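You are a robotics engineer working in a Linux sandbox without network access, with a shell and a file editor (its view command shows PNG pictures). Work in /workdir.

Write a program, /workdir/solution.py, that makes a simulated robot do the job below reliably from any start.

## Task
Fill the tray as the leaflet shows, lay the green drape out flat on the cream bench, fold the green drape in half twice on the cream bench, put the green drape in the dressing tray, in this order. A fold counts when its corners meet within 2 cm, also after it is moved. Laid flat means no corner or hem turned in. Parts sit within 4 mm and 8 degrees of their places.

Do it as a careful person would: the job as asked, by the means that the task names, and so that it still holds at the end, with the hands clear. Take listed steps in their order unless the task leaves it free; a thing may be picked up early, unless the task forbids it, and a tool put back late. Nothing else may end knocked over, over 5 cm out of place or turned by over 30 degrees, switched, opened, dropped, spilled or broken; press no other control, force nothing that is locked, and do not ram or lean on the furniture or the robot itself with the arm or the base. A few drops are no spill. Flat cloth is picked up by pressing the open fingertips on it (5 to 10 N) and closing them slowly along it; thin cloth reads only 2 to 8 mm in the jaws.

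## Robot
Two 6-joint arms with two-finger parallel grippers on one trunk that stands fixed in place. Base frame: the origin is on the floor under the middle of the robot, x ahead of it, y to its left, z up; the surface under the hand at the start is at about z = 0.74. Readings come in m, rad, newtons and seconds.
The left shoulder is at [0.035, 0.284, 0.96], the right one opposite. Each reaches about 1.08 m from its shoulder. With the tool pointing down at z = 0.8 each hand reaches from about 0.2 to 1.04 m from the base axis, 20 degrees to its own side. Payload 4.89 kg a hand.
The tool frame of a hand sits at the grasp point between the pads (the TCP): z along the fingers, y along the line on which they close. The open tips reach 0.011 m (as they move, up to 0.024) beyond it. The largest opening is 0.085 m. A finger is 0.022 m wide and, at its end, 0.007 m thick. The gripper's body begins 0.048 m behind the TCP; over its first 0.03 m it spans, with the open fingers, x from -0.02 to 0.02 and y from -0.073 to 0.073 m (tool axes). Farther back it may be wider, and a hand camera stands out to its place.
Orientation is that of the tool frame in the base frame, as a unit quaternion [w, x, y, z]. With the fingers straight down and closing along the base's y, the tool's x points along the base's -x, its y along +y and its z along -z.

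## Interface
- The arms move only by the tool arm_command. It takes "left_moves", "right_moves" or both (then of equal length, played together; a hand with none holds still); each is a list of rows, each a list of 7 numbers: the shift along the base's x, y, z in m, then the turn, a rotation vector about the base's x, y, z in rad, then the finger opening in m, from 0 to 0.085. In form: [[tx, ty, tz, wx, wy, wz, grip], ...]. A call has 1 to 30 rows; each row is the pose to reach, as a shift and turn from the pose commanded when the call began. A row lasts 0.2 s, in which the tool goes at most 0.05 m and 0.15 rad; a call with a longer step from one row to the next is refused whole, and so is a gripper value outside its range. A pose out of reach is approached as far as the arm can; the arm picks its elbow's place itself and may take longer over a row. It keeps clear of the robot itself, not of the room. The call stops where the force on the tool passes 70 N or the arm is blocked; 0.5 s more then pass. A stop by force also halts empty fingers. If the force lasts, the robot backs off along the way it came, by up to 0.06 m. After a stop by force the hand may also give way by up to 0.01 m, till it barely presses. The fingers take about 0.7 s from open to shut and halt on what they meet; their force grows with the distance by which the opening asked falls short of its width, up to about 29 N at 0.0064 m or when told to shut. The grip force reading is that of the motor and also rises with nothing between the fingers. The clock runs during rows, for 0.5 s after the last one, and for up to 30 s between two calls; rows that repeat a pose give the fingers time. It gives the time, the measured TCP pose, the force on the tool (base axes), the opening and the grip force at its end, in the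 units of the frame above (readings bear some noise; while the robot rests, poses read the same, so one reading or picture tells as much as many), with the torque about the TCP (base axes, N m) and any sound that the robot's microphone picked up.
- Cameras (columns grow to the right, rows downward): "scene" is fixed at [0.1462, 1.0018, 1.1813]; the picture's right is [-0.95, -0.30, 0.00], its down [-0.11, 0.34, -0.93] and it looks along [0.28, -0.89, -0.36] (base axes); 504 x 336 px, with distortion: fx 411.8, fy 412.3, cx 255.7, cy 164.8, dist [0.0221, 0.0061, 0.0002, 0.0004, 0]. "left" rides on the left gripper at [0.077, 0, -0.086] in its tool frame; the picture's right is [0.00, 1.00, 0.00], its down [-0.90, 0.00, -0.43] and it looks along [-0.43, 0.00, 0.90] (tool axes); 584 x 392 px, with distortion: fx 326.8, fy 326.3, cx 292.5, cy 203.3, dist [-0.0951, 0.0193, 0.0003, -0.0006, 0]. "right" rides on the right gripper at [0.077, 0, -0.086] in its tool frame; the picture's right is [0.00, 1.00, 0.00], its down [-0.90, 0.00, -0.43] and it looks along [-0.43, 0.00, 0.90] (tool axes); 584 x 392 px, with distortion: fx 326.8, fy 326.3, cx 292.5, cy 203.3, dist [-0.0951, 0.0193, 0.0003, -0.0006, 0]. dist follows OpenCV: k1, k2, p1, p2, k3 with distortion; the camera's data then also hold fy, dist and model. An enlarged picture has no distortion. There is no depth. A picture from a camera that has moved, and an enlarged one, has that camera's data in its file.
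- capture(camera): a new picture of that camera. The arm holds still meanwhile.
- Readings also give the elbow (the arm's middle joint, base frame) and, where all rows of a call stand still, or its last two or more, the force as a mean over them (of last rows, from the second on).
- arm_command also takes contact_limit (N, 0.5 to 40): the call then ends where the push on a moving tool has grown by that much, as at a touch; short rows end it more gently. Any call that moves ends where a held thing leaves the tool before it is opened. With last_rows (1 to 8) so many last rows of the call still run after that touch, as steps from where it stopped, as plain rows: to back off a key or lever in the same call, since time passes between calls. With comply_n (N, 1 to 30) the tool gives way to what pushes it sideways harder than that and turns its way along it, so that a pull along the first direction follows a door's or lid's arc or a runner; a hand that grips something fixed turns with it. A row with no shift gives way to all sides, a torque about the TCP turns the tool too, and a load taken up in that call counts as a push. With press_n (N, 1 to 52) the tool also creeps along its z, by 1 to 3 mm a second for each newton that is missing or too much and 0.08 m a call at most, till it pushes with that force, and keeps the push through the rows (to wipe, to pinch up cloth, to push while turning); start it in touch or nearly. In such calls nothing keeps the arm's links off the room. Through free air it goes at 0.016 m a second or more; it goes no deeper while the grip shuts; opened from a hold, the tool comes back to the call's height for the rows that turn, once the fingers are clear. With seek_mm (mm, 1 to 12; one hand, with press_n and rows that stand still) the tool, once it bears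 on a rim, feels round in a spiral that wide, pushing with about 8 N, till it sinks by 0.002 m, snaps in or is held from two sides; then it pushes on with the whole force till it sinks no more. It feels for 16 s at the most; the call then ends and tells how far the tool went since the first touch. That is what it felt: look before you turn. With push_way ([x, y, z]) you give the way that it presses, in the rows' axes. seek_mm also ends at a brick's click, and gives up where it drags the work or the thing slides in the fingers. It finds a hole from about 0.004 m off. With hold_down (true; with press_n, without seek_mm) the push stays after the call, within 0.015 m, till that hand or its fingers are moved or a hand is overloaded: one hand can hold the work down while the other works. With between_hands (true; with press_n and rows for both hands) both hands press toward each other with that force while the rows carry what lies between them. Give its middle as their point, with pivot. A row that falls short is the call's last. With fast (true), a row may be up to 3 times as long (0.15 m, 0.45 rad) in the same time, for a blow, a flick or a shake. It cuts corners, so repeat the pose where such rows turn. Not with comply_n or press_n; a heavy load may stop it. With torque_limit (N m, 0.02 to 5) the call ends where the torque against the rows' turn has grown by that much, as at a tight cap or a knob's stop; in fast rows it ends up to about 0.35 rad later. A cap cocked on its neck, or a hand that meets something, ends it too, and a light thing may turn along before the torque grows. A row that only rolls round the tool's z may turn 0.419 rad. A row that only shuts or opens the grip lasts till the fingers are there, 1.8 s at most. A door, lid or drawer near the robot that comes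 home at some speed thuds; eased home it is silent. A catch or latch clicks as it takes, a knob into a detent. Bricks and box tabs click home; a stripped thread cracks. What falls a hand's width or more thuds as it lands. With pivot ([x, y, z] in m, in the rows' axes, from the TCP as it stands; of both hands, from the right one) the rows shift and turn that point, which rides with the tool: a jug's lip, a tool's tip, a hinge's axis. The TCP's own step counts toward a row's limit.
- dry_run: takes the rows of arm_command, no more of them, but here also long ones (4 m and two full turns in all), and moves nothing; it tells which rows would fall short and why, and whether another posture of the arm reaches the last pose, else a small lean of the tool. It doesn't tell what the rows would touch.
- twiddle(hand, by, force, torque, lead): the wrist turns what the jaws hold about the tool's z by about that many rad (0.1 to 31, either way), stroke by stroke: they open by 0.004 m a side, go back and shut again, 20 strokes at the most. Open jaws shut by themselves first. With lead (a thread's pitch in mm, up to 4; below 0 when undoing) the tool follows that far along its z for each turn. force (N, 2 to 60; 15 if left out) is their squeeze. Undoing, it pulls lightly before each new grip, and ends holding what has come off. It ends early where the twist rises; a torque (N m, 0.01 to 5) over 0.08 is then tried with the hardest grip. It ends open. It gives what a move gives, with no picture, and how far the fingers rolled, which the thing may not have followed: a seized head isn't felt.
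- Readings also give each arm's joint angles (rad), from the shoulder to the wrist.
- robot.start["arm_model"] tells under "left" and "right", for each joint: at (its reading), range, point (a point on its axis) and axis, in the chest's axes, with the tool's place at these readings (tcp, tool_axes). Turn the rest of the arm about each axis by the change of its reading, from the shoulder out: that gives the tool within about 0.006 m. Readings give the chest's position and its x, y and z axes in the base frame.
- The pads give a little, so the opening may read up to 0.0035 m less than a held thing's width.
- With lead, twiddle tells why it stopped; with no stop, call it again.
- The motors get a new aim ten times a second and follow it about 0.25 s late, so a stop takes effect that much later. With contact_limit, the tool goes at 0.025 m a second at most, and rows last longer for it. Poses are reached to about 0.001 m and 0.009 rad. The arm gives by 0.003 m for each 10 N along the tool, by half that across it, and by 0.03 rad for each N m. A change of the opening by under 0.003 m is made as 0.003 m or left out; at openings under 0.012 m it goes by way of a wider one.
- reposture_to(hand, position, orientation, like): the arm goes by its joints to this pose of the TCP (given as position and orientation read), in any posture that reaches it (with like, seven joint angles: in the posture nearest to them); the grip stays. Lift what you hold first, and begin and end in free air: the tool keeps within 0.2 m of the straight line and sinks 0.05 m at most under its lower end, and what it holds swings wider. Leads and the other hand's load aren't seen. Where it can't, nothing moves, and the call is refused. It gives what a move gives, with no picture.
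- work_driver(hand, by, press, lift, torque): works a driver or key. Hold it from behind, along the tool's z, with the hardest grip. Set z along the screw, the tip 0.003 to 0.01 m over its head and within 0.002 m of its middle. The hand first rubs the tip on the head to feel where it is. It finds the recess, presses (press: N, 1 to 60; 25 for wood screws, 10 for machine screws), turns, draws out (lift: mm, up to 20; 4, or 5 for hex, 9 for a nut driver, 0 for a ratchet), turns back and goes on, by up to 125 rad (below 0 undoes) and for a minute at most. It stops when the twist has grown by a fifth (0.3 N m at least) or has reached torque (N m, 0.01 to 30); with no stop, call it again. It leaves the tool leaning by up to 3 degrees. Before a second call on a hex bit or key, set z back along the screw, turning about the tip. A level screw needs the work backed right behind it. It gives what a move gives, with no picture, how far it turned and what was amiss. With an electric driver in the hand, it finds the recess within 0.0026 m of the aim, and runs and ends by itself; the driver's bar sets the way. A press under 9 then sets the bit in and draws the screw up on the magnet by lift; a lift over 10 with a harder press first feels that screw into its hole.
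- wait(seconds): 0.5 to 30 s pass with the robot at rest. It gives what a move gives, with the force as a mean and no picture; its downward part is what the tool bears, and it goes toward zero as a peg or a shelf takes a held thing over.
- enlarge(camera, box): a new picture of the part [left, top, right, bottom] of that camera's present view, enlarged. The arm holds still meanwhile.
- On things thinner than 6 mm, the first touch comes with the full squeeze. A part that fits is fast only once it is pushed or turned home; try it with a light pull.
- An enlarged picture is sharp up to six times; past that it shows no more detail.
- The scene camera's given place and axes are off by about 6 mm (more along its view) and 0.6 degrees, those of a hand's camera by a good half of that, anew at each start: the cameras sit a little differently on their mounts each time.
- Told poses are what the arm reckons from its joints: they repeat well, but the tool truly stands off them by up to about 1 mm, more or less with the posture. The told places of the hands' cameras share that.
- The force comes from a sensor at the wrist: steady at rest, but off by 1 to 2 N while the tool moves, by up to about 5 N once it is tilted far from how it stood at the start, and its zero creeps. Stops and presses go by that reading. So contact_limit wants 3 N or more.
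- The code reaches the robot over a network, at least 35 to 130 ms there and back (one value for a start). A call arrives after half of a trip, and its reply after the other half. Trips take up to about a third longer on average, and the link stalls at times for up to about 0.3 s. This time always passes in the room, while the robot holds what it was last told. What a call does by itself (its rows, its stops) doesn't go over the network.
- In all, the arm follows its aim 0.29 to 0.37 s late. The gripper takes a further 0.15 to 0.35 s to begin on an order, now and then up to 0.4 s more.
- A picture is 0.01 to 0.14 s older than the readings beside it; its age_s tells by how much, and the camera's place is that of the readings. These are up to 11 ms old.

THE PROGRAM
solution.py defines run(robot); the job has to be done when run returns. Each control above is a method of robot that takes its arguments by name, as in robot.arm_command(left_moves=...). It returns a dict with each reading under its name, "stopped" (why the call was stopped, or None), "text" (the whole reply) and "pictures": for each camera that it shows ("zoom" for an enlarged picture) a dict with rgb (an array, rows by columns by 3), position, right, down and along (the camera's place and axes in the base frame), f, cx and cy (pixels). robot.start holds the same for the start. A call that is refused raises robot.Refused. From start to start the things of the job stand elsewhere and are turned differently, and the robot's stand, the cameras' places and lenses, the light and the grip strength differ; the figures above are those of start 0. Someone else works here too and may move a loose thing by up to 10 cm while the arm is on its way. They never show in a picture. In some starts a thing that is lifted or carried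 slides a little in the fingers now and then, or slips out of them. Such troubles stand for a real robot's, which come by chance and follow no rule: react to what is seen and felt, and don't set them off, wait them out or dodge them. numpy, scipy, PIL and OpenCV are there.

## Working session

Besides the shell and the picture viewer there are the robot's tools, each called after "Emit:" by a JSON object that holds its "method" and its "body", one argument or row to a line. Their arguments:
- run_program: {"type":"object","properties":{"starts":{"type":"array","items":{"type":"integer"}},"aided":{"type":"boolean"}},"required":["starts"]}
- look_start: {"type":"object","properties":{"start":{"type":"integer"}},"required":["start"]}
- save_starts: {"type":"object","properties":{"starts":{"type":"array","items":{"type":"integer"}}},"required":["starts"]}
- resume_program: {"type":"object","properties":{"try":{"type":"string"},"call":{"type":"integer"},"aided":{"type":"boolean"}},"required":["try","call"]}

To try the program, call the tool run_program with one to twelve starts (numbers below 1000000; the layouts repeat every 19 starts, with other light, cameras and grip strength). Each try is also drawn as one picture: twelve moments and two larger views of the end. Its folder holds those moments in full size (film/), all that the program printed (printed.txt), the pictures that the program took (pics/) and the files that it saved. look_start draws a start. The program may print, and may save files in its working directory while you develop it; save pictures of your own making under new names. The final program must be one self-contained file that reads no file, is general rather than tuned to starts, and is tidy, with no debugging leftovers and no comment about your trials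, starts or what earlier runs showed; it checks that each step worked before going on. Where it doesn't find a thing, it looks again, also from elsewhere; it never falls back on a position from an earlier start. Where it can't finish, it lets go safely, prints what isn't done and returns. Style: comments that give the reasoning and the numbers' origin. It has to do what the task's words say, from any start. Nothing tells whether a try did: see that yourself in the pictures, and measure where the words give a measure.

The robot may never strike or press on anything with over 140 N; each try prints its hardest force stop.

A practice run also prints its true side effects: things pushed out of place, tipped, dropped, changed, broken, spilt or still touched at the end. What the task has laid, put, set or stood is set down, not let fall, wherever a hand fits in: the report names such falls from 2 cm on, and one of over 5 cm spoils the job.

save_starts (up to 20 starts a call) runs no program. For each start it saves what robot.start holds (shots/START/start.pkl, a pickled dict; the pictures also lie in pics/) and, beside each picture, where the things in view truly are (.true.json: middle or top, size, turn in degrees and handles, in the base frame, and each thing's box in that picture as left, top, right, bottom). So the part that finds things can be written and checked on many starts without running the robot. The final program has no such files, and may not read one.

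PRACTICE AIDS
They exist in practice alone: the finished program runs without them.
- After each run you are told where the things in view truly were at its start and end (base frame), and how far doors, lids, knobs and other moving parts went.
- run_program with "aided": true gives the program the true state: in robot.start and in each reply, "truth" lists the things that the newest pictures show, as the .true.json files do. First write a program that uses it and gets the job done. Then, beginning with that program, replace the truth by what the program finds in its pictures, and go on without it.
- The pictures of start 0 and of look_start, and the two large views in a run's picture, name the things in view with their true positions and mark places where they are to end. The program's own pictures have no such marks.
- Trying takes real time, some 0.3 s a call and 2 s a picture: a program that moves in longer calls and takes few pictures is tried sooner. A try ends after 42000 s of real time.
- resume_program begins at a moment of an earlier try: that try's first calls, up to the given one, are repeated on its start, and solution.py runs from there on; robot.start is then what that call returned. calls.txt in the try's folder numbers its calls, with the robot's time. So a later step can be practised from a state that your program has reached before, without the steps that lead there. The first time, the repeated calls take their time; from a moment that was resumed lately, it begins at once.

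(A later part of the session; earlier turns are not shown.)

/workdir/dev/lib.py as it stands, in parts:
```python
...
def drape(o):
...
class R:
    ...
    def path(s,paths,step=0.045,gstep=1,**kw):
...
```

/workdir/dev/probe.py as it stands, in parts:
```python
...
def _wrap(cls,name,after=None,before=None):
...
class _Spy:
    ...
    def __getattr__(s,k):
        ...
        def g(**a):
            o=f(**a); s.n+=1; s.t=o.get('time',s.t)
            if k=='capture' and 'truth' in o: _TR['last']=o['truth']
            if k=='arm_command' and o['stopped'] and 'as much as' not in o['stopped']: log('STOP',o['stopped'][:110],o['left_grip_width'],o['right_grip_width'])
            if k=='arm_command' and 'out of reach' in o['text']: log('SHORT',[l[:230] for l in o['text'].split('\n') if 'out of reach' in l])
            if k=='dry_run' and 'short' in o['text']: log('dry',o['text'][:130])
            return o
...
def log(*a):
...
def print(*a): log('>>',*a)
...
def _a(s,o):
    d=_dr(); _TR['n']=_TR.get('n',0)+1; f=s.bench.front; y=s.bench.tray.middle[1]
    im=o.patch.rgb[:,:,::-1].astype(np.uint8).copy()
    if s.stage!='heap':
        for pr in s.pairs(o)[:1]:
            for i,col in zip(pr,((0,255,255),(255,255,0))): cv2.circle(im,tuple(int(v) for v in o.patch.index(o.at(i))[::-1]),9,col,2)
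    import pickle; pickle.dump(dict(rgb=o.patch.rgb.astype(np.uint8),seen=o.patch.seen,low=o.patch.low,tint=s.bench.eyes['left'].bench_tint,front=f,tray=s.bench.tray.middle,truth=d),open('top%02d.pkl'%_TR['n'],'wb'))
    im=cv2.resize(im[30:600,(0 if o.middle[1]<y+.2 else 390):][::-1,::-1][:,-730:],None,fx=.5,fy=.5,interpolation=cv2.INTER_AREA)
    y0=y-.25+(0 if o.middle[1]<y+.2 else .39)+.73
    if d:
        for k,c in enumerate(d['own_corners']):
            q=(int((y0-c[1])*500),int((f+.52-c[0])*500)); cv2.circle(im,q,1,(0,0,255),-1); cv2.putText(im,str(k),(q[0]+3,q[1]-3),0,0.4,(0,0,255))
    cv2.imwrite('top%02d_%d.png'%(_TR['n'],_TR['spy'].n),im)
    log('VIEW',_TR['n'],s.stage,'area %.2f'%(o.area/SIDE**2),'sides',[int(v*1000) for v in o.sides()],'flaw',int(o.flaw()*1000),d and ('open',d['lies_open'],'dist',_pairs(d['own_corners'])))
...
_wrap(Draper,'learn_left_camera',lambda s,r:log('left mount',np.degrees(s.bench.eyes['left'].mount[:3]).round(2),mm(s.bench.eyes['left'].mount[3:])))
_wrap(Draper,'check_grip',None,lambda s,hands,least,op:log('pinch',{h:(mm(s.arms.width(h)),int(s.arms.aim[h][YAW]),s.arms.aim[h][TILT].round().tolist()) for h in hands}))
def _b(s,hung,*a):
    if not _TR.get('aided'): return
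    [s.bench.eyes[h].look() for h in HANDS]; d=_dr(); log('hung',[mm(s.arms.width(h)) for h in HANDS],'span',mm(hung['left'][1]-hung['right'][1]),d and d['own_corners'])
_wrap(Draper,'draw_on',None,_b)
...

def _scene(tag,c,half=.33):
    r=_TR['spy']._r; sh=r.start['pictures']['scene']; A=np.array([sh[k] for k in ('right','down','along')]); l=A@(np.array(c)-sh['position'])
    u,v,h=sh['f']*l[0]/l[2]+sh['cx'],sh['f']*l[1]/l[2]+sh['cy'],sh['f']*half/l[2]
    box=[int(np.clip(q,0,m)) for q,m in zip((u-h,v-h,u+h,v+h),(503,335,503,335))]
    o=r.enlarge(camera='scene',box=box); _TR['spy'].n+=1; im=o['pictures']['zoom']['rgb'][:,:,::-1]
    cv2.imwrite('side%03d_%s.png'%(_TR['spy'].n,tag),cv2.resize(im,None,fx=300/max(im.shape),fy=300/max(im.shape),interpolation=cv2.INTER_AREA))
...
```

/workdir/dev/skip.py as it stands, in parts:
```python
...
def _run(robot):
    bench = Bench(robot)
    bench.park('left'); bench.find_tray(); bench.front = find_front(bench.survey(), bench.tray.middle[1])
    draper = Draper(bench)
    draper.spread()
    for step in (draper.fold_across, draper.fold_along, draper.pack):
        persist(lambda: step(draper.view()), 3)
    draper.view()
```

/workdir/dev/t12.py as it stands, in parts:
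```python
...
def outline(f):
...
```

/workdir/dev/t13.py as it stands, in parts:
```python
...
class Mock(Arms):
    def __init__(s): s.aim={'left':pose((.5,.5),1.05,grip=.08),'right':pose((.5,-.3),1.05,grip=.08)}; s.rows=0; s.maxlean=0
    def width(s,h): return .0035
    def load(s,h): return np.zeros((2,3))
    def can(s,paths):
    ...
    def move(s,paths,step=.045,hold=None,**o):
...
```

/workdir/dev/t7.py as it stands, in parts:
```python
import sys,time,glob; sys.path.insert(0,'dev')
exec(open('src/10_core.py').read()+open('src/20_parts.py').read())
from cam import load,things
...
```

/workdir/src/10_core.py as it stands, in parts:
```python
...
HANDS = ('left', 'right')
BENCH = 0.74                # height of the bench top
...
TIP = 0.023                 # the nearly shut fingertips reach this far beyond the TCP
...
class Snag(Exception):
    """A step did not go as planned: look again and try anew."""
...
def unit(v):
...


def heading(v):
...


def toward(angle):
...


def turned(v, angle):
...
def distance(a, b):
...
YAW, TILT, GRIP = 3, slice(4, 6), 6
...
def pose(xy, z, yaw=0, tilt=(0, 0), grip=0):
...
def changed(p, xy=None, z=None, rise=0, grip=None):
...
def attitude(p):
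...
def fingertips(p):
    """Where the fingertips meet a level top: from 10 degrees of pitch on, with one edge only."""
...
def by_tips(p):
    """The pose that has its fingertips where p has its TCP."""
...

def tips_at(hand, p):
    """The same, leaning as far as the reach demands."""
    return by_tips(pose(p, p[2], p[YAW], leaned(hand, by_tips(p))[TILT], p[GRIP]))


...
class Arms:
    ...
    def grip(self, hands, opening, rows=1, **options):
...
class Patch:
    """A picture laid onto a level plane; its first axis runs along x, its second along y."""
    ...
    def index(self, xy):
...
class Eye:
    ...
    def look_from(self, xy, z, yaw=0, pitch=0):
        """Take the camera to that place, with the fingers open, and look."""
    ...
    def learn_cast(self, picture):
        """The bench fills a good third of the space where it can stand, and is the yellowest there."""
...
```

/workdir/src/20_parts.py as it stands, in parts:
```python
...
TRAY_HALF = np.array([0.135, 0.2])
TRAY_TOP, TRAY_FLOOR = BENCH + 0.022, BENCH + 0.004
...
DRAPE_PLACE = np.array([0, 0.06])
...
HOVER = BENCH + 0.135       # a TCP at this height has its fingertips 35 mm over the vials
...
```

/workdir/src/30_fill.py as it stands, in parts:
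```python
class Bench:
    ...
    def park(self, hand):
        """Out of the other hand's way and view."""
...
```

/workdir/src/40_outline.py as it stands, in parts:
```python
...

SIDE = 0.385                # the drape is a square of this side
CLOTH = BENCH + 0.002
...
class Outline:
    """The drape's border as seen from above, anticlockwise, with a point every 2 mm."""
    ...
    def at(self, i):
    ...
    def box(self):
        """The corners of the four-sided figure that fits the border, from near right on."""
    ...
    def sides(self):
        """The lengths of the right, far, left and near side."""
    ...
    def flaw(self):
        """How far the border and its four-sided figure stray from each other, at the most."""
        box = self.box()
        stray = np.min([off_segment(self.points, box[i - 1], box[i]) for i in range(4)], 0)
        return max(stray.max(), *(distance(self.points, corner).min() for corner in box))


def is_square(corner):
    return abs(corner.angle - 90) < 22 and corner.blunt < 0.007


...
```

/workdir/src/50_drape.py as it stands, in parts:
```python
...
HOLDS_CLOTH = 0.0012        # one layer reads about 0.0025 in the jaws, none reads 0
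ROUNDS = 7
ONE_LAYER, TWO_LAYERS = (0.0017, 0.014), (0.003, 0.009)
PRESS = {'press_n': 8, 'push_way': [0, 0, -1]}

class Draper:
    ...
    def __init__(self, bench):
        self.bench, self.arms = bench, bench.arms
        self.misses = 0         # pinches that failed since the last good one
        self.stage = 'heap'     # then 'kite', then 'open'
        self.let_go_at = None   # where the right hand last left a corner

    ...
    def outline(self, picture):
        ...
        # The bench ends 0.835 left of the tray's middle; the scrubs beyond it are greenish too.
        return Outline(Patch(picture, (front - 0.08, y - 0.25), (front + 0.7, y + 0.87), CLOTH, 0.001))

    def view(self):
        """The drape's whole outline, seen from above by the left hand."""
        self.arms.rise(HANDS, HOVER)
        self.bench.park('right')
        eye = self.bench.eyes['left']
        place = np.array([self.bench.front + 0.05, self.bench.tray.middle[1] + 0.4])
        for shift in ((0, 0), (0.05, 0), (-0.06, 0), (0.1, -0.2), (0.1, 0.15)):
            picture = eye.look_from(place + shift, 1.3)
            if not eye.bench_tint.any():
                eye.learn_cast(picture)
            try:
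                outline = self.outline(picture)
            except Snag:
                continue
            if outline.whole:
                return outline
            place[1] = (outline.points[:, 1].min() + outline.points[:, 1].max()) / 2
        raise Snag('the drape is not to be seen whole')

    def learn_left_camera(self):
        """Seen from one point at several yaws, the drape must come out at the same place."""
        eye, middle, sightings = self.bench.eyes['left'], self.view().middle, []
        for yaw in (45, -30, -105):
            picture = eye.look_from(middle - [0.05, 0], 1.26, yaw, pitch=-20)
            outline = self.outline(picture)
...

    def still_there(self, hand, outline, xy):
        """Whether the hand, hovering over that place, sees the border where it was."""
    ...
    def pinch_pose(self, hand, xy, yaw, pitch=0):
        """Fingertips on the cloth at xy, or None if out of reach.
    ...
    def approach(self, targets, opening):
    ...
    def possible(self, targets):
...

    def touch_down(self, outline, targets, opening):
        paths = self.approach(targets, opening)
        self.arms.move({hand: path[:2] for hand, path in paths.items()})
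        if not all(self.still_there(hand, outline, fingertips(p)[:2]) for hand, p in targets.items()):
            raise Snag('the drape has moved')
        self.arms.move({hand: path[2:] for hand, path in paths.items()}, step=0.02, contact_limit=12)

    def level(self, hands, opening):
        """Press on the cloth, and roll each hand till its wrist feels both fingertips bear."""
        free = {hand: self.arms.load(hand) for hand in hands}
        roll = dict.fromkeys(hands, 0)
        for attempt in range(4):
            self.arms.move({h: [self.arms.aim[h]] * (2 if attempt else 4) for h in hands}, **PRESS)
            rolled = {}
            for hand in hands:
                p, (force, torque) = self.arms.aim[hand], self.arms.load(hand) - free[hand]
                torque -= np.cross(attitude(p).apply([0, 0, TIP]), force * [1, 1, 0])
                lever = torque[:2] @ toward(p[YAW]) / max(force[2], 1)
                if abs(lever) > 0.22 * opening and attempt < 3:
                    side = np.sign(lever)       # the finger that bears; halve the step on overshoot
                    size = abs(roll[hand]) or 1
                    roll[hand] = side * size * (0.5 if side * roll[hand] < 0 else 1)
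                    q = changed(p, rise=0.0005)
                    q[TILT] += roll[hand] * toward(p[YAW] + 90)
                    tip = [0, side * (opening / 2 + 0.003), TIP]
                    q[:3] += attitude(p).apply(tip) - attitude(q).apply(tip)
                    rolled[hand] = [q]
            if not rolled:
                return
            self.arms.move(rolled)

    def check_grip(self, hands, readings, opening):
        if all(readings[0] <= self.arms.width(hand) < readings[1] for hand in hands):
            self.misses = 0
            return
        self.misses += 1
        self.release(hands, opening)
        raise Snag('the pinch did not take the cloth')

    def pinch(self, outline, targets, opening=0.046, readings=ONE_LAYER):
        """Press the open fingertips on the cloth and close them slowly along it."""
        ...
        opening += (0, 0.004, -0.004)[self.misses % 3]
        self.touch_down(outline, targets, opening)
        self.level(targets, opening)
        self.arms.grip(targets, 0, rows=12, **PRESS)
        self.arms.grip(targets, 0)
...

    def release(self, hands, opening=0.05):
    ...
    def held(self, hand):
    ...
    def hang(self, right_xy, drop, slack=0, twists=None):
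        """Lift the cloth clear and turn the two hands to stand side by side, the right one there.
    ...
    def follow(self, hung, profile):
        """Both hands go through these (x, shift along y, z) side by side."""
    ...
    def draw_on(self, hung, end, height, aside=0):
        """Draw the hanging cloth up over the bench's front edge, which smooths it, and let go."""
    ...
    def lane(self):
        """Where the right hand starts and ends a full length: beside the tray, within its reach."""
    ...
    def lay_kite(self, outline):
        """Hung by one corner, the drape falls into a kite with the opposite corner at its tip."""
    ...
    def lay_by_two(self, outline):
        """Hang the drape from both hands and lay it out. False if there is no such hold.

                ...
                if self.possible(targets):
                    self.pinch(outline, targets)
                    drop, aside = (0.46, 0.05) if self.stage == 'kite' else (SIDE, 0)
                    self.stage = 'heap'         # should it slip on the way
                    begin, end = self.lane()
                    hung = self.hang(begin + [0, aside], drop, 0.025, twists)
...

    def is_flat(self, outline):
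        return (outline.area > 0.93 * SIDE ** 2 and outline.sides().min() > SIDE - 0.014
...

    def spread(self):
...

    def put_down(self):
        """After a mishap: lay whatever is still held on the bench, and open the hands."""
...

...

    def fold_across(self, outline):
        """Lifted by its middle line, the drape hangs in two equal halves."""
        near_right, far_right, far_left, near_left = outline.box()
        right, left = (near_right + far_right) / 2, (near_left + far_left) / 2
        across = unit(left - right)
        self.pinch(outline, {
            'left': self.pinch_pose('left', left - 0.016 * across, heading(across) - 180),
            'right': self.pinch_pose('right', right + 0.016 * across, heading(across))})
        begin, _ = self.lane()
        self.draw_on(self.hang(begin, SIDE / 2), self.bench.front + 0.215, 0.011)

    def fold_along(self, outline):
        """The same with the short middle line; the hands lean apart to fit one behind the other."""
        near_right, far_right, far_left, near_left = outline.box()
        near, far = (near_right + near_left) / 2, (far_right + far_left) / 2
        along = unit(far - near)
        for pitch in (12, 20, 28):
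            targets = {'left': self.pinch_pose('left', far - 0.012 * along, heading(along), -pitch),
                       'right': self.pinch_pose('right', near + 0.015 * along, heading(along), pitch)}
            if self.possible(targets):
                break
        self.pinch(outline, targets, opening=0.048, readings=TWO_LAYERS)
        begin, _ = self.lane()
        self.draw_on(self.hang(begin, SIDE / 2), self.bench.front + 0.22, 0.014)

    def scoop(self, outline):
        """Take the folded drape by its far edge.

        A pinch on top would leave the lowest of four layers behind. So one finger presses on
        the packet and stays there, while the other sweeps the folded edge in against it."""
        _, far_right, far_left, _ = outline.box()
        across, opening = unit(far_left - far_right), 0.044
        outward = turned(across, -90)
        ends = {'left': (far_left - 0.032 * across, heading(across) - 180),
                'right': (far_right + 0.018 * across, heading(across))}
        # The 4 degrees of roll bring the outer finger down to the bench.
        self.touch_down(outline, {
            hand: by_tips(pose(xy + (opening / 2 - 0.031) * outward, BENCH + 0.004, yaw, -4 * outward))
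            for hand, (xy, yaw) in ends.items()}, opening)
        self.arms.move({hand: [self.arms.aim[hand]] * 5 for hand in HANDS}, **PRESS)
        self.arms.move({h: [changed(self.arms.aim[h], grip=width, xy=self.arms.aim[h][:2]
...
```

View /workdir/out/a.png

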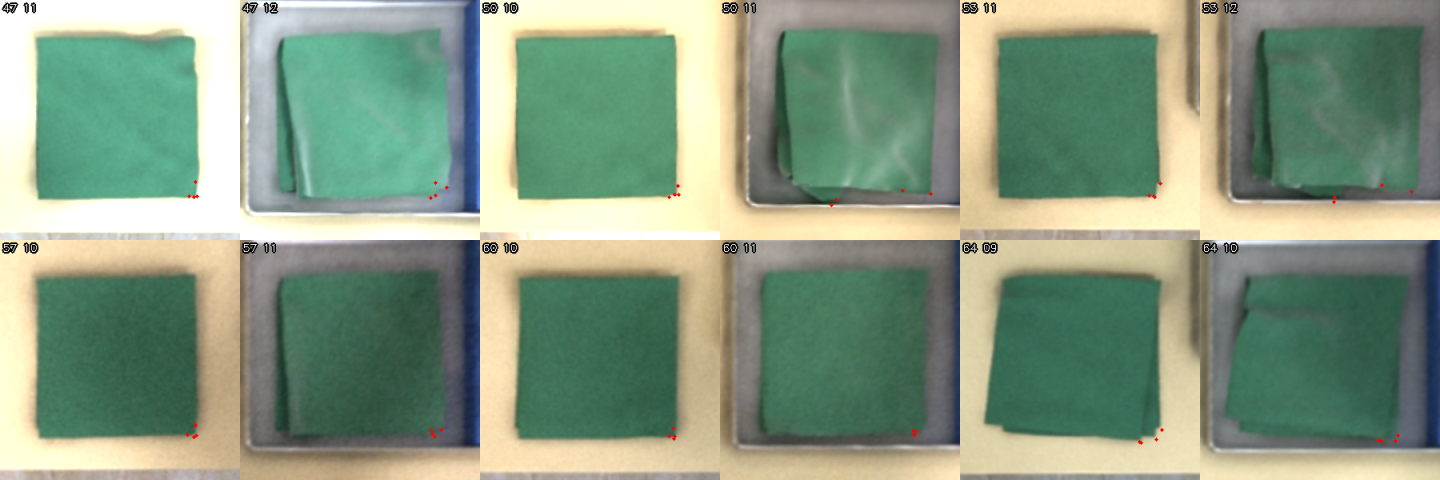

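```bash
cd /workdir; sed -i 's/^SIDE = 0.385 /SIDE = 0.39  /' src/40_outline.py; cat > dev/t14.py <<'E'
exec(open('dev/t12.py').read().split("if __name__")[0])
mm=lambda v:np.round(np.array(v)*1000).astype(int).tolist()
for d in sorted([d for p in sys.argv[1].split(',') for d in glob.glob('runs/'+p)]):
    prev=None
    for f in sorted(glob.glob(d+'/top*.pkl'))[-5:]:
        o,D,t=outline(f); oc=np.array(t['own_corners'])[:,:2]; a=o.area/SIDE**2; B=o.box()
        if o.flaw()>.014 or (prev is not None and abs(a-prev)<.003): continue
        prev=a
        if a>.9:
            T=np.array([oc[distance(oc,b).argmin()] for b in B]); print(d[-2:],'flat: mid R,L minus truth (x)',mm([((B-T)[0]+(B-T)[1])[0]/2,((B-T)[2]+(B-T)[3])[0]/2]),'box-truth',mm(B-T))
        elif a>.42:
            R=oc[np.argsort(oc[:,1])]; print('   once: right corners-box',mm(R[:2]-B[0]),'left',mm(R[2:]-B[3]),'own',np.argsort(oc[:,1]),'mid y err',mm((B[0]+B[3])[1]/2-oc[:,1].mean()),'sides',mm(o.sides()))
        else: print('   twice: corners-box',mm(oc-B[0]),'z',mm(np.array(t['own_corners'])[:,2]-.74),'sides',mm(o.sides()))
E
python3 dev/t14.py '030_start47,030_start5[037],030_start6[04]'; grep -h "left mount" runs/030_start*/log.txt
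```

```text
47 flat: mid R,L minus truth (x) [-6, -3] box-truth [[-8, -1], [-4, 7], [1, -4], [-7, 3]]
   once: right corners-box [[10, -2], [10, 7]] left [[10, -6], [7, -4]] own [2 3 1 0] mid y err 1 sides [197, 389, 199, 401]
   twice: corners-box [[1, 3], [0, 7], [1, 13], [19, 5]] z [3, 2, 1, 1] sides [196, 195, 203, 203]
   twice: corners-box [[11, 9], [1, 23], [-2, 29], [17, 23]] z [6, 6, 5, 7] sides [207, 210, 206, 219]
50 flat: mid R,L minus truth (x) [-4, 0] box-truth [[-4, 4], [-4, 7], [3, 2], [-2, 6]]
   once: right corners-box [[12, -4], [4, 2]] left [[11, -8], [4, -5]] own [0 3 1 2] mid y err 4 sides [197, 393, 200, 402]
   twice: corners-box [[-1, 9], [2, 2], [2, -3], [13, -2]] z [1, 1, 2, 1] sides [200, 199, 201, 198]
53 flat: mid R,L minus truth (x) [-7, -2] box-truth [[-7, 1], [-6, 0], [1, -1], [-4, 2]]
53 flat: mid R,L minus truth (x) [-6, -1] box-truth [[-7, -1], [-4, -6], [1, -6], [-3, -4]]
   once: right corners-box [[18, 0], [7, 4]] left [[3, -4], [3, 0]] own [2 3 1 0] mid y err 0 sides [202, 390, 189, 400]
   twice: corners-box [[-1, 5], [0, 6], [1, 12], [16, -2]] z [8, 2, 1, 1] sides [202, 195, 200, 200]
57 flat: mid R,L minus truth (x) [-2, -3] box-truth [[-1, 3], [-3, 7], [-2, -2], [-3, -1]]
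   once: right corners-box [[3, -2], [5, -2]] left [[5, 0], [6, 2]] own [3 2 0 1] mid y err 0 sides [192, 385, 195, 392]
   twice: corners-box [[-1, 2], [-3, 5], [0, 13], [12, 3]] z [7, 4, 2, 1] sides [198, 195, 199, 200]
   twice: corners-box [[7, 9], [-2, 17], [2, 20], [6, 21]] z [12, 8, 7, 5] sides [206, 200, 205, 217]
60 flat: mid R,L minus truth (x) [-3, -1] box-truth [[-4, 3], [-3, 6], [0, -7], [-2, 2]]
   once: right corners-box [[8, -2], [5, 0]] left [[4, -1], [7, 4]] own [2 3 0 1] mid y err 0 sides [195, 388, 192, 393]
   twice: corners-box [[1, 2], [-2, 3], [1, 9], [11, 4]] z [6, 5, 3, 1] sides [199, 195, 201, 200]
   twice: corners-box [[3, 13], [-1, 15], [-1, 16], [5, 17]] z [10, 8, 7, 5] sides [208, 207, 208, 209]
64 flat: mid R,L minus truth (x) [-5, -4] box-truth [[-4, 2], [-6, 2], [-5, -5], [-4, -4]]
   once: right corners-box [[6, -2], [4, -1]] left [[6, 2], [4, 2]] own [1 2 0 3] mid y err 0 sides [193, 384, 192, 393]
   twice: corners-box [[-1, 25], [2, 4], [14, -3], [-2, 23]] z [4, 2, 1, 5] sides [202, 192, 196, 219]
[90 137s] left mount [ 0.09 -0.02  0.05] [0.1, 1.0, -0.2]
[90 149s] left mount [ 0.03  0.02 -0.  ] [-0.2, 0.4, -0.5]
[90 148s] left mount [-0.11 -0.13 -0.01] [1.4, -1.3, -0.1]
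[90 148s] left mount [ 0.08 -0.11 -0.03] [1.3, 0.9, -1.2]
[90 146s] left mount [-0.09 -0.2  -0.02] [2.2, -1.1, -0.1]
[90 147s] left mount [0.11 0.31 0.03] [-3.7, 1.3, 0.1]
[92 147s] left mount [0.1  0.06 0.03] [-0.7, 1.2, -0.3]
[91 149s] left mount [-0.07  0.1  -0.28] [-0.5, -0.8, -2.1]
[92 139s] left mount [-0.03  0.12  0.01] [-1.4, -0.5, -0.1]
[90 141s] left mount [ 0.13 -0.08 -0.18] [1.3, 1.4, -0.7]
```

```bash
cd /workdir; grep SHORT runs/030_start63/log.txt | cut -c1-330; python3 - <<'E'
s=open('src/10_core.py').read()
s=s.replace('''    """The same, leaning as far as the reach demands."""
    return by_tips(''','''    """The same, leaning as far as the reach demands, and with the wrist clear of the trunk."""
    p = p.copy()
    p[4] = min(p[4], np.degrees((p[0] - 0.335) / 0.265))
    return by_tips(''')
open('src/10_core.py','w').write(s)

s=open('src/40_outline.py').read()
s=s.replace('''def is_square(corner):''','''    def is_box(self, depth, width, flaw):
        """Whether it is a neat rectangle; depth (along x) and width are each (least, most)."""
        sides = self.sides()
        return (depth[0] < sides[::2].min() and sides[::2].max() < depth[1]
                and width[0] < sides[1::2].min() and sides[1::2].max() < width[1] and self.flaw() < flaw)


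def is_square(corner):''').replace('''for corner in box))


    def is_box''','''for corner in box))

    def is_box''')
open('src/40_outline.py','w').write(s)

s=open('src/50_drape.py').read()
a=s.index('    def view(self):'); b=s.index('    def learn_left_camera(')
s=s[:a]+'''    def view(self):
        """The drape's whole outline, seen from above by the nearer hand."""
        self.arms.rise(HANDS, HOVER)
        hand, other, y = ('right', 'left', 0.06) if self.stage == 'packed' else ('left', 'right', 0.4)
        self.bench.park(other)
        eye = self.bench.eyes[hand]
        place = np.array([self.bench.front + 0.05, self.bench.tray.middle[1] + y])
        if self.stage == 'packed':
            place[0] += 0.1
        for shift in ((0, 0), (0.05, 0), (-0.06, 0), (0.1, -0.2), (0.1, 0.15)):
            picture = eye.look_from(place + shift, 1.3)
            if not eye.bench_tint.any():
                eye.learn_cast(picture)
            try:
                outline = self.outline(picture)
            except Snag:
                continue
            if outline.whole:
                return outline
            place[1] = (outline.points[:, 1].min() + outline.points[:, 1].max()) / 2
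        raise Snag('the drape is not to be seen whole')

'''+s[b:]
s=s.replace("        return Outline(Patch(picture, (front - 0.08, y - 0.25), (front + 0.7, y + 0.87), CLOTH, 0.001))",
"        z = BENCH + {'halved': 0.004, 'quartered': 0.006, 'packed': 0.01}.get(self.stage, 0.002)\n        return Outline(Patch(picture, (front - 0.08, y - 0.25), (front + 0.7, y + 0.87), z, 0.001))")
a=s.index('    def touch_down('); b=s.index('    def check_grip(')
s=s[:a]+'''    def touch_down(self, outline, targets, opening):
        """Set the open fingertips on the cloth, both bearing."""
        paths = self.approach(targets, opening)
        self.arms.move({hand: path[:2] for hand, path in paths.items()})
        if not all(self.still_there(hand, outline, fingertips(p)[:2]) for hand, p in targets.items()):
            raise Snag('the drape has moved')
        free = {hand: self.arms.load(hand) for hand in targets}
        self.arms.move({hand: path[2:] for hand, path in paths.items()}, step=0.02, contact_limit=12)
        self.level(free, opening)

    def level(self, free, opening):
        """Press, and roll each hand till its wrist feels both fingertips bear."""
        roll = dict.fromkeys(free, 0)
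        for rows in (5, 2, 2, 2, 2, 2):
            self.arms.move({hand: [self.arms.aim[hand]] * rows for hand in free}, **PRESS)
            rolled, bearing = {}, True
            for hand in free:
                p, (force, torque) = self.arms.aim[hand], self.arms.load(hand) - free[hand]
                torque -= np.cross(attitude(p).apply([0, 0, TIP]), force * [1, 1, 0])
                lever = torque[:2] @ toward(p[YAW]) / max(force[2], 1)
                if force[2] < 4:
                    bearing = False
                elif abs(lever) > 0.2 * opening:
                    side = np.sign(lever)       # the finger that bears; halve the step on overshoot
                    size = abs(roll[hand]) or 1
                    roll[hand] = side * size * (0.5 if side * roll[hand] < 0 else 1)
                    tip = [0, side * (opening / 2 + 0.003), TIP]
                    rolled[hand] = [changed(tilted_about(p, roll[hand] * toward(p[YAW] + 90), tip),
                                            rise=0.0005)]
            if rolled:
                self.arms.move(rolled)
            elif bearing:
                return

'''+s[b:]
s=s.replace('''        self.misses += 1
        self.release(hands, opening)
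        raise''','''        self.misses += 1
        self.arms.grip(hands, opening, rows=8, **PRESS)     # irons the ridge out again
        self.release(hands, opening)
        raise''')
s=s.replace('''        self.touch_down(outline, targets, opening)
        self.level(targets, opening)
''','''        self.touch_down(outline, targets, opening)
''')
s=s.replace('''        if all(readings[0] <= self.arms.width(hand) < readings[1] for hand in hands):
            self.misses = 0
            return''','''        if all(readings[0] <= self.arms.width(hand) < readings[1] for hand in hands):
            self.misses, self.stage = 0, 'heap'     # which it will be, should it slip on the way
            return''')
s=s.replace('''                    self.pinch(outline, targets)
                    drop, aside = (0.46, 0.05) if self.stage == 'kite' else (SIDE, 0)
                    self.stage = 'heap'         # should it slip on the way
''','''                    drop, aside = (0.46, 0.05) if self.stage == 'kite' else (SIDE, 0)
                    self.pinch(outline, targets)
''')
s=s.replace("ROUNDS = 7\nONE_LAYER, TWO_LAYERS = (0.0017, 0.014), (0.003, 0.009)\n","ROUNDS = 16\nONE_LAYER, TWO_LAYERS, FOUR_LAYERS = (0.0017, 0.014), (0.003, 0.009), (0.0045, 0.016)\n")
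a=s.index('    def is_flat('); b=s.index('    def put_down(')
s=s[:a]+'''    def spread(self, outline):
        """One round toward a flat drape."""
        # Corners that still leave it doubled after three rounds were no true ones.
        doubled = self.stage == 'open' and outline.area < 0.8 * SIDE ** 2
        self.doubled = self.doubled + 1 if doubled else 0
        if (self.stage not in ('kite', 'open') or self.doubled > 3 or self.misses > 3
                or not self.lay_by_two(outline)):
            self.stage = 'heap'
            self.lay_kite(outline)

'''+s[b:]
s=s.replace("        self.let_go_at = None ","        self.doubled = 0        # rounds in which it has not come open\n        self.let_go_at = None ")
a=s.index('    def fold_across(')
s=s[:a]+'''    def fold_across(self, outline):
        """Lifted by its middle line, the drape hangs in two equal halves."""
        near_right, far_right, far_left, near_left = outline.box()
        right, left = (near_right + far_right) / 2, (near_left + far_left) / 2
        across = unit(left - right)
        # The far half comes to lie underneath, on the outside of the bend: it needs a bit more.
        shift = 0.002 * turned(across, 90)
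        targets = {'left': self.pinch_pose('left', left + shift - 0.017 * across, heading(across) - 180),
                   'right': self.pinch_pose('right', right + shift + 0.017 * across, heading(across))}
        if not self.possible(targets):
            return self.spread(outline)
        self.pinch(outline, targets)
        self.draw_on(self.hang(self.lane()[0], SIDE / 2), self.bench.front + 0.215, 0.011)
        self.stage = 'halved'

    def fold_along(self, outline):
        """The same with the short middle line; the hands lean apart to fit one behind the other."""
        near_right, far_right, far_left, near_left = outline.box()
        near, far = (near_right + near_left) / 2, (far_right + far_left) / 2
        along = unit(unit(far - near) + turned(unit(near_left - near_right), -90))
        near = near + 0.004 * turned(along, 90)     # here the right half ends underneath
        far = near + along * distance(near, far)
        ways = ({'left': self.pinch_pose('left', far - 0.012 * along, heading(along), -pitch),
                 'right': self.pinch_pose('right', near + 0.016 * along, heading(along), pitch)}
                for pitch in (12, 20, 28))
        targets = next(filter(self.possible, ways), None)
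        if targets is None:
            return self.spread(outline)
        self.pinch(outline, targets, 0.048, TWO_LAYERS)
        self.draw_on(self.hang(self.lane()[0], SIDE / 2), self.bench.front + 0.22, 0.014)
        self.stage = 'quartered'

    def scoop(self, outline):
        """Take the folded drape by its far edge.

        A pinch on top would leave the lowest of four layers behind. So one finger presses on
        the packet and stays there, while the other sweeps the folded edge in against it."""
        _, far_right, far_left, _ = outline.box()
        across, opening, depth, thickness = unit(far_left - far_right), 0.05, 0.033, 0.005
        outward = turned(across, -90)
        ends = {'left': (far_left - 0.032 * across, heading(across) - 180),
                'right': (far_right + 0.022 * across, heading(across))}

        def roll(width):
            """The roll that keeps the outer finger down on the bench."""
            return np.degrees(np.arcsin(thickness / (max(width, 0.016) + 0.007)))

        self.touch_down(outline, {
            hand: by_tips(pose(xy + (opening / 2 - depth) * outward, BENCH + 0.004, yaw,
                               -roll(opening) * outward))
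            for hand, (xy, yaw) in ends.items()}, opening)
        paths = {}
        for hand, side in zip(HANDS, (-1, 1)):
            start, paths[hand] = self.arms.aim[hand], []
            for width in [*np.linspace(opening, 0, 14)[1:], 0]:
                p = changed(start, start[:2] - outward * (opening - max(width, 0.006)) / 2, grip=width)
                paths[hand].append(tilted_about(p, (roll(opening) - roll(width)) * outward,
                                                [0, side * (width / 2 + 0.003), TIP]))
        self.arms.move(paths, **PRESS)
        self.arms.grip(HANDS, 0)
        self.check_grip(HANDS, FOUR_LAYERS, opening)

    def pack(self, outline):
        self.scoop(outline)
        span = distance(*[self.held(hand)[:2] for hand in HANDS])
        rim, y = self.bench.tray.at(DRAPE_PLACE) - [TRAY_HALF[0], 0]
        hung = self.hang((rim - 0.02, y - span / 2), SIDE / 2)
        # The hands swing round the tray's front rim, against which the packet leans.
        arc = [(rim, TRAY_TOP) + 0.14 * toward(angle) for angle in (110, 80, 55, 35, 15)]
        arc += [(rim + 0.175, TRAY_TOP + 0.013), (rim + 0.205, TRAY_FLOOR + 0.014)]
        self.follow(hung, [(x, 0, z) for x, z in arc])
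        self.release(HANDS, 0.06)
        self.stage = 'packed'

    # -- the whole

    def work(self):
        """Look, judge the last step by the outline, and go on; or else spread the drape anew."""
        for _ in range(ROUNDS):
            try:
                outline = self.view()
                if self.stage == 'packed' and outline.is_box((0.18, 0.215), (0.18, 0.225), 0.016):
                    return
                elif self.stage == 'quartered' and outline.is_box((0.183, 0.208), (0.183, 0.211), 0.011):
                    self.pack(outline)
                elif self.stage == 'halved' and outline.is_box((0.183, 0.204), (0.372, 0.41), 0.013):
                    self.fold_along(outline)
                elif outline.is_box((0.378, 0.41), (0.368, 0.41), 0.0115):
                    self.fold_across(outline)
                else:
                    self.spread(outline)
            except Snag as snag:
                print('Trying again:', snag)
                self.put_down()
        raise GiveUp
'''
open('src/50_drape.py','w').write(s)

s=open('src/10_core.py').read()
s=s.replace('''def tips_at(hand, p):''','''def tilted_about(p, tilt, point):
    """The pose with that much more tilt, turned about a point given in the tool frame."""
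    q = p.copy()
    q[TILT] += tilt
    q[:3] += attitude(p).apply(point) - attitude(q).apply(point)
    return q


def tips_at(hand, p):''')
open('src/10_core.py','w').write(s)

s=open('src/90_run.py').read()
s=s[:s.index('    draper.spread()')]+'    draper.work()\n'
open('src/90_run.py','w').write(s)
s=open('dev/skip.py').read()
s=s[:s.index('    draper.spread()')]+'    draper.work()\n'
open('dev/skip.py','w').write(s)

p=open('dev/probe.py').read()
p=p.replace("if s.stage!='heap':","if s.stage in ('kite','open'):")
p=p.replace("            if k=='dry_run'","            if k=='arm_command' and 'press_n' in a: _TR.setdefault('press',[]).append([(h[0],round(o[h+'_ft_force'][2],1),round(o[h+'_position'][2]*1000-740,1),round(o[h+'_grip_width']*1000,1)) for h in HANDS if h+'_moves' in a])\n            if k=='dry_run'")
p=p.replace("_wrap(Draper,'check_grip',None,lambda s,hands,least,op:log('pinch',{h:(mm(s.arms.width(h)),int(s.arms.aim[h][YAW]),s.arms.aim[h][TILT].round().tolist()) for h in hands}))",
"""def _b(s,hands,least,op):
    log('pinch',s.stage,{h:(mm(s.arms.width(h)),int(s.arms.aim[h][YAW]),s.arms.aim[h][TILT].round().tolist()) for h in hands}); log('   press',_TR.pop('press',None))
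_wrap(Draper,'check_grip',None,_b)""")
p=p[:p.index('def _scene(')]
p=p.replace("if not _TR.get('aided'): return\n    [s","if not _TR.get('aided') or hung['left'][2]>1.05: return\n    [s")
open('dev/probe.py','w').write(p)
E
dev/build.sh dev/probe.py; sed -i "s/def load(s,h): return np.zeros((2,3))/def load(s,h): return np.zeros((2,3))/; s/def width(s,h): return .0035/def width(s,h): return .005/" dev/t13.py; python3 dev/t13.py | cut -c1-200; python3 - <<'E'
exec(open('/workdir/dev/t12.py').read().split("if __name__")[0])
for yaw,side in ((-90,-1),(90,1)): print(yaw, attitude(pose((0,0),0,yaw)).apply([0,side,0]).round(2))
E
```

```text
[134 218s] SHORT ["left hand out of reach, approached as far as the arm can: row 15 (row 15: the arm would meet the robot's body; short by 0.028 m and 0.0 rad)"]
43 2 lay_kite None kite 108 16 {'left': [0.99, 0.53, 0.85, -122.0, 9.94, 1.09, 0.05], 'right': [0.5, -0.3, 1.05, 0.0, 0.0, 0.0, 0.08]}
44 2 lay_kite None kite 102 0 {'left': [0.79, 0.62, 0.84, -122.0, 0.0, 0.0, 0.05], 'right': [0.5, -0.3, 1.05, 0.0, 0.0, 0.0, 0.08]}
43 4 lay_by_two True open 147 19 {'left': [0.94, 0.34, 0.85, -45.0, 8.49, -8.49, 0.05], 'right': [0.93, -0.01, 0.84, 135.0, 9.59, 17.05, 0.05]}
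43 6 lay_by_two True open 116 28 {'left': [0.94, 0.34, 0.85, 45.0, 17.68, 17.68, 0.05], 'right': [0.94, -0.02, 0.84, 135.0, 14.5, 6.77, 0.05]}
43 7 lay_by_two True open 117 27 {'left': [0.94, 0.34, 0.85, 45.0, 16.97, 16.97, 0.05], 'right': [0.94, -0.01, 0.85, 0.0, 16.31, 7.61, 0.05]}
43 8 fold_across None halved 80 0 {'left': [0.77, 0.34, 0.84, -90.0, 0.0, 0.0, 0.05], 'right': [0.77, -0.01, 0.84, 90.0, 0.0, 0.0, 0.05]}
43 11 fold_along None quartered 85 12 {'left': [0.77, 0.14, 0.85, 90.0, -0.0, -12.0, 0.05], 'right': [0.77, -0.0, 0.85, 90.0, 0.0, 12.0, 0.05]}
43 13 pack None packed 84 28 {'left': [0.89, -0.14, 0.85, -90.0, 19.02, -21.14, 0.06], 'right': [0.9, -0.29, 0.85, 90.0, -10.58, 0.31, 0.06]}
-90 [-1. -0.  0.]
90 [-1.  0.  0.]
```

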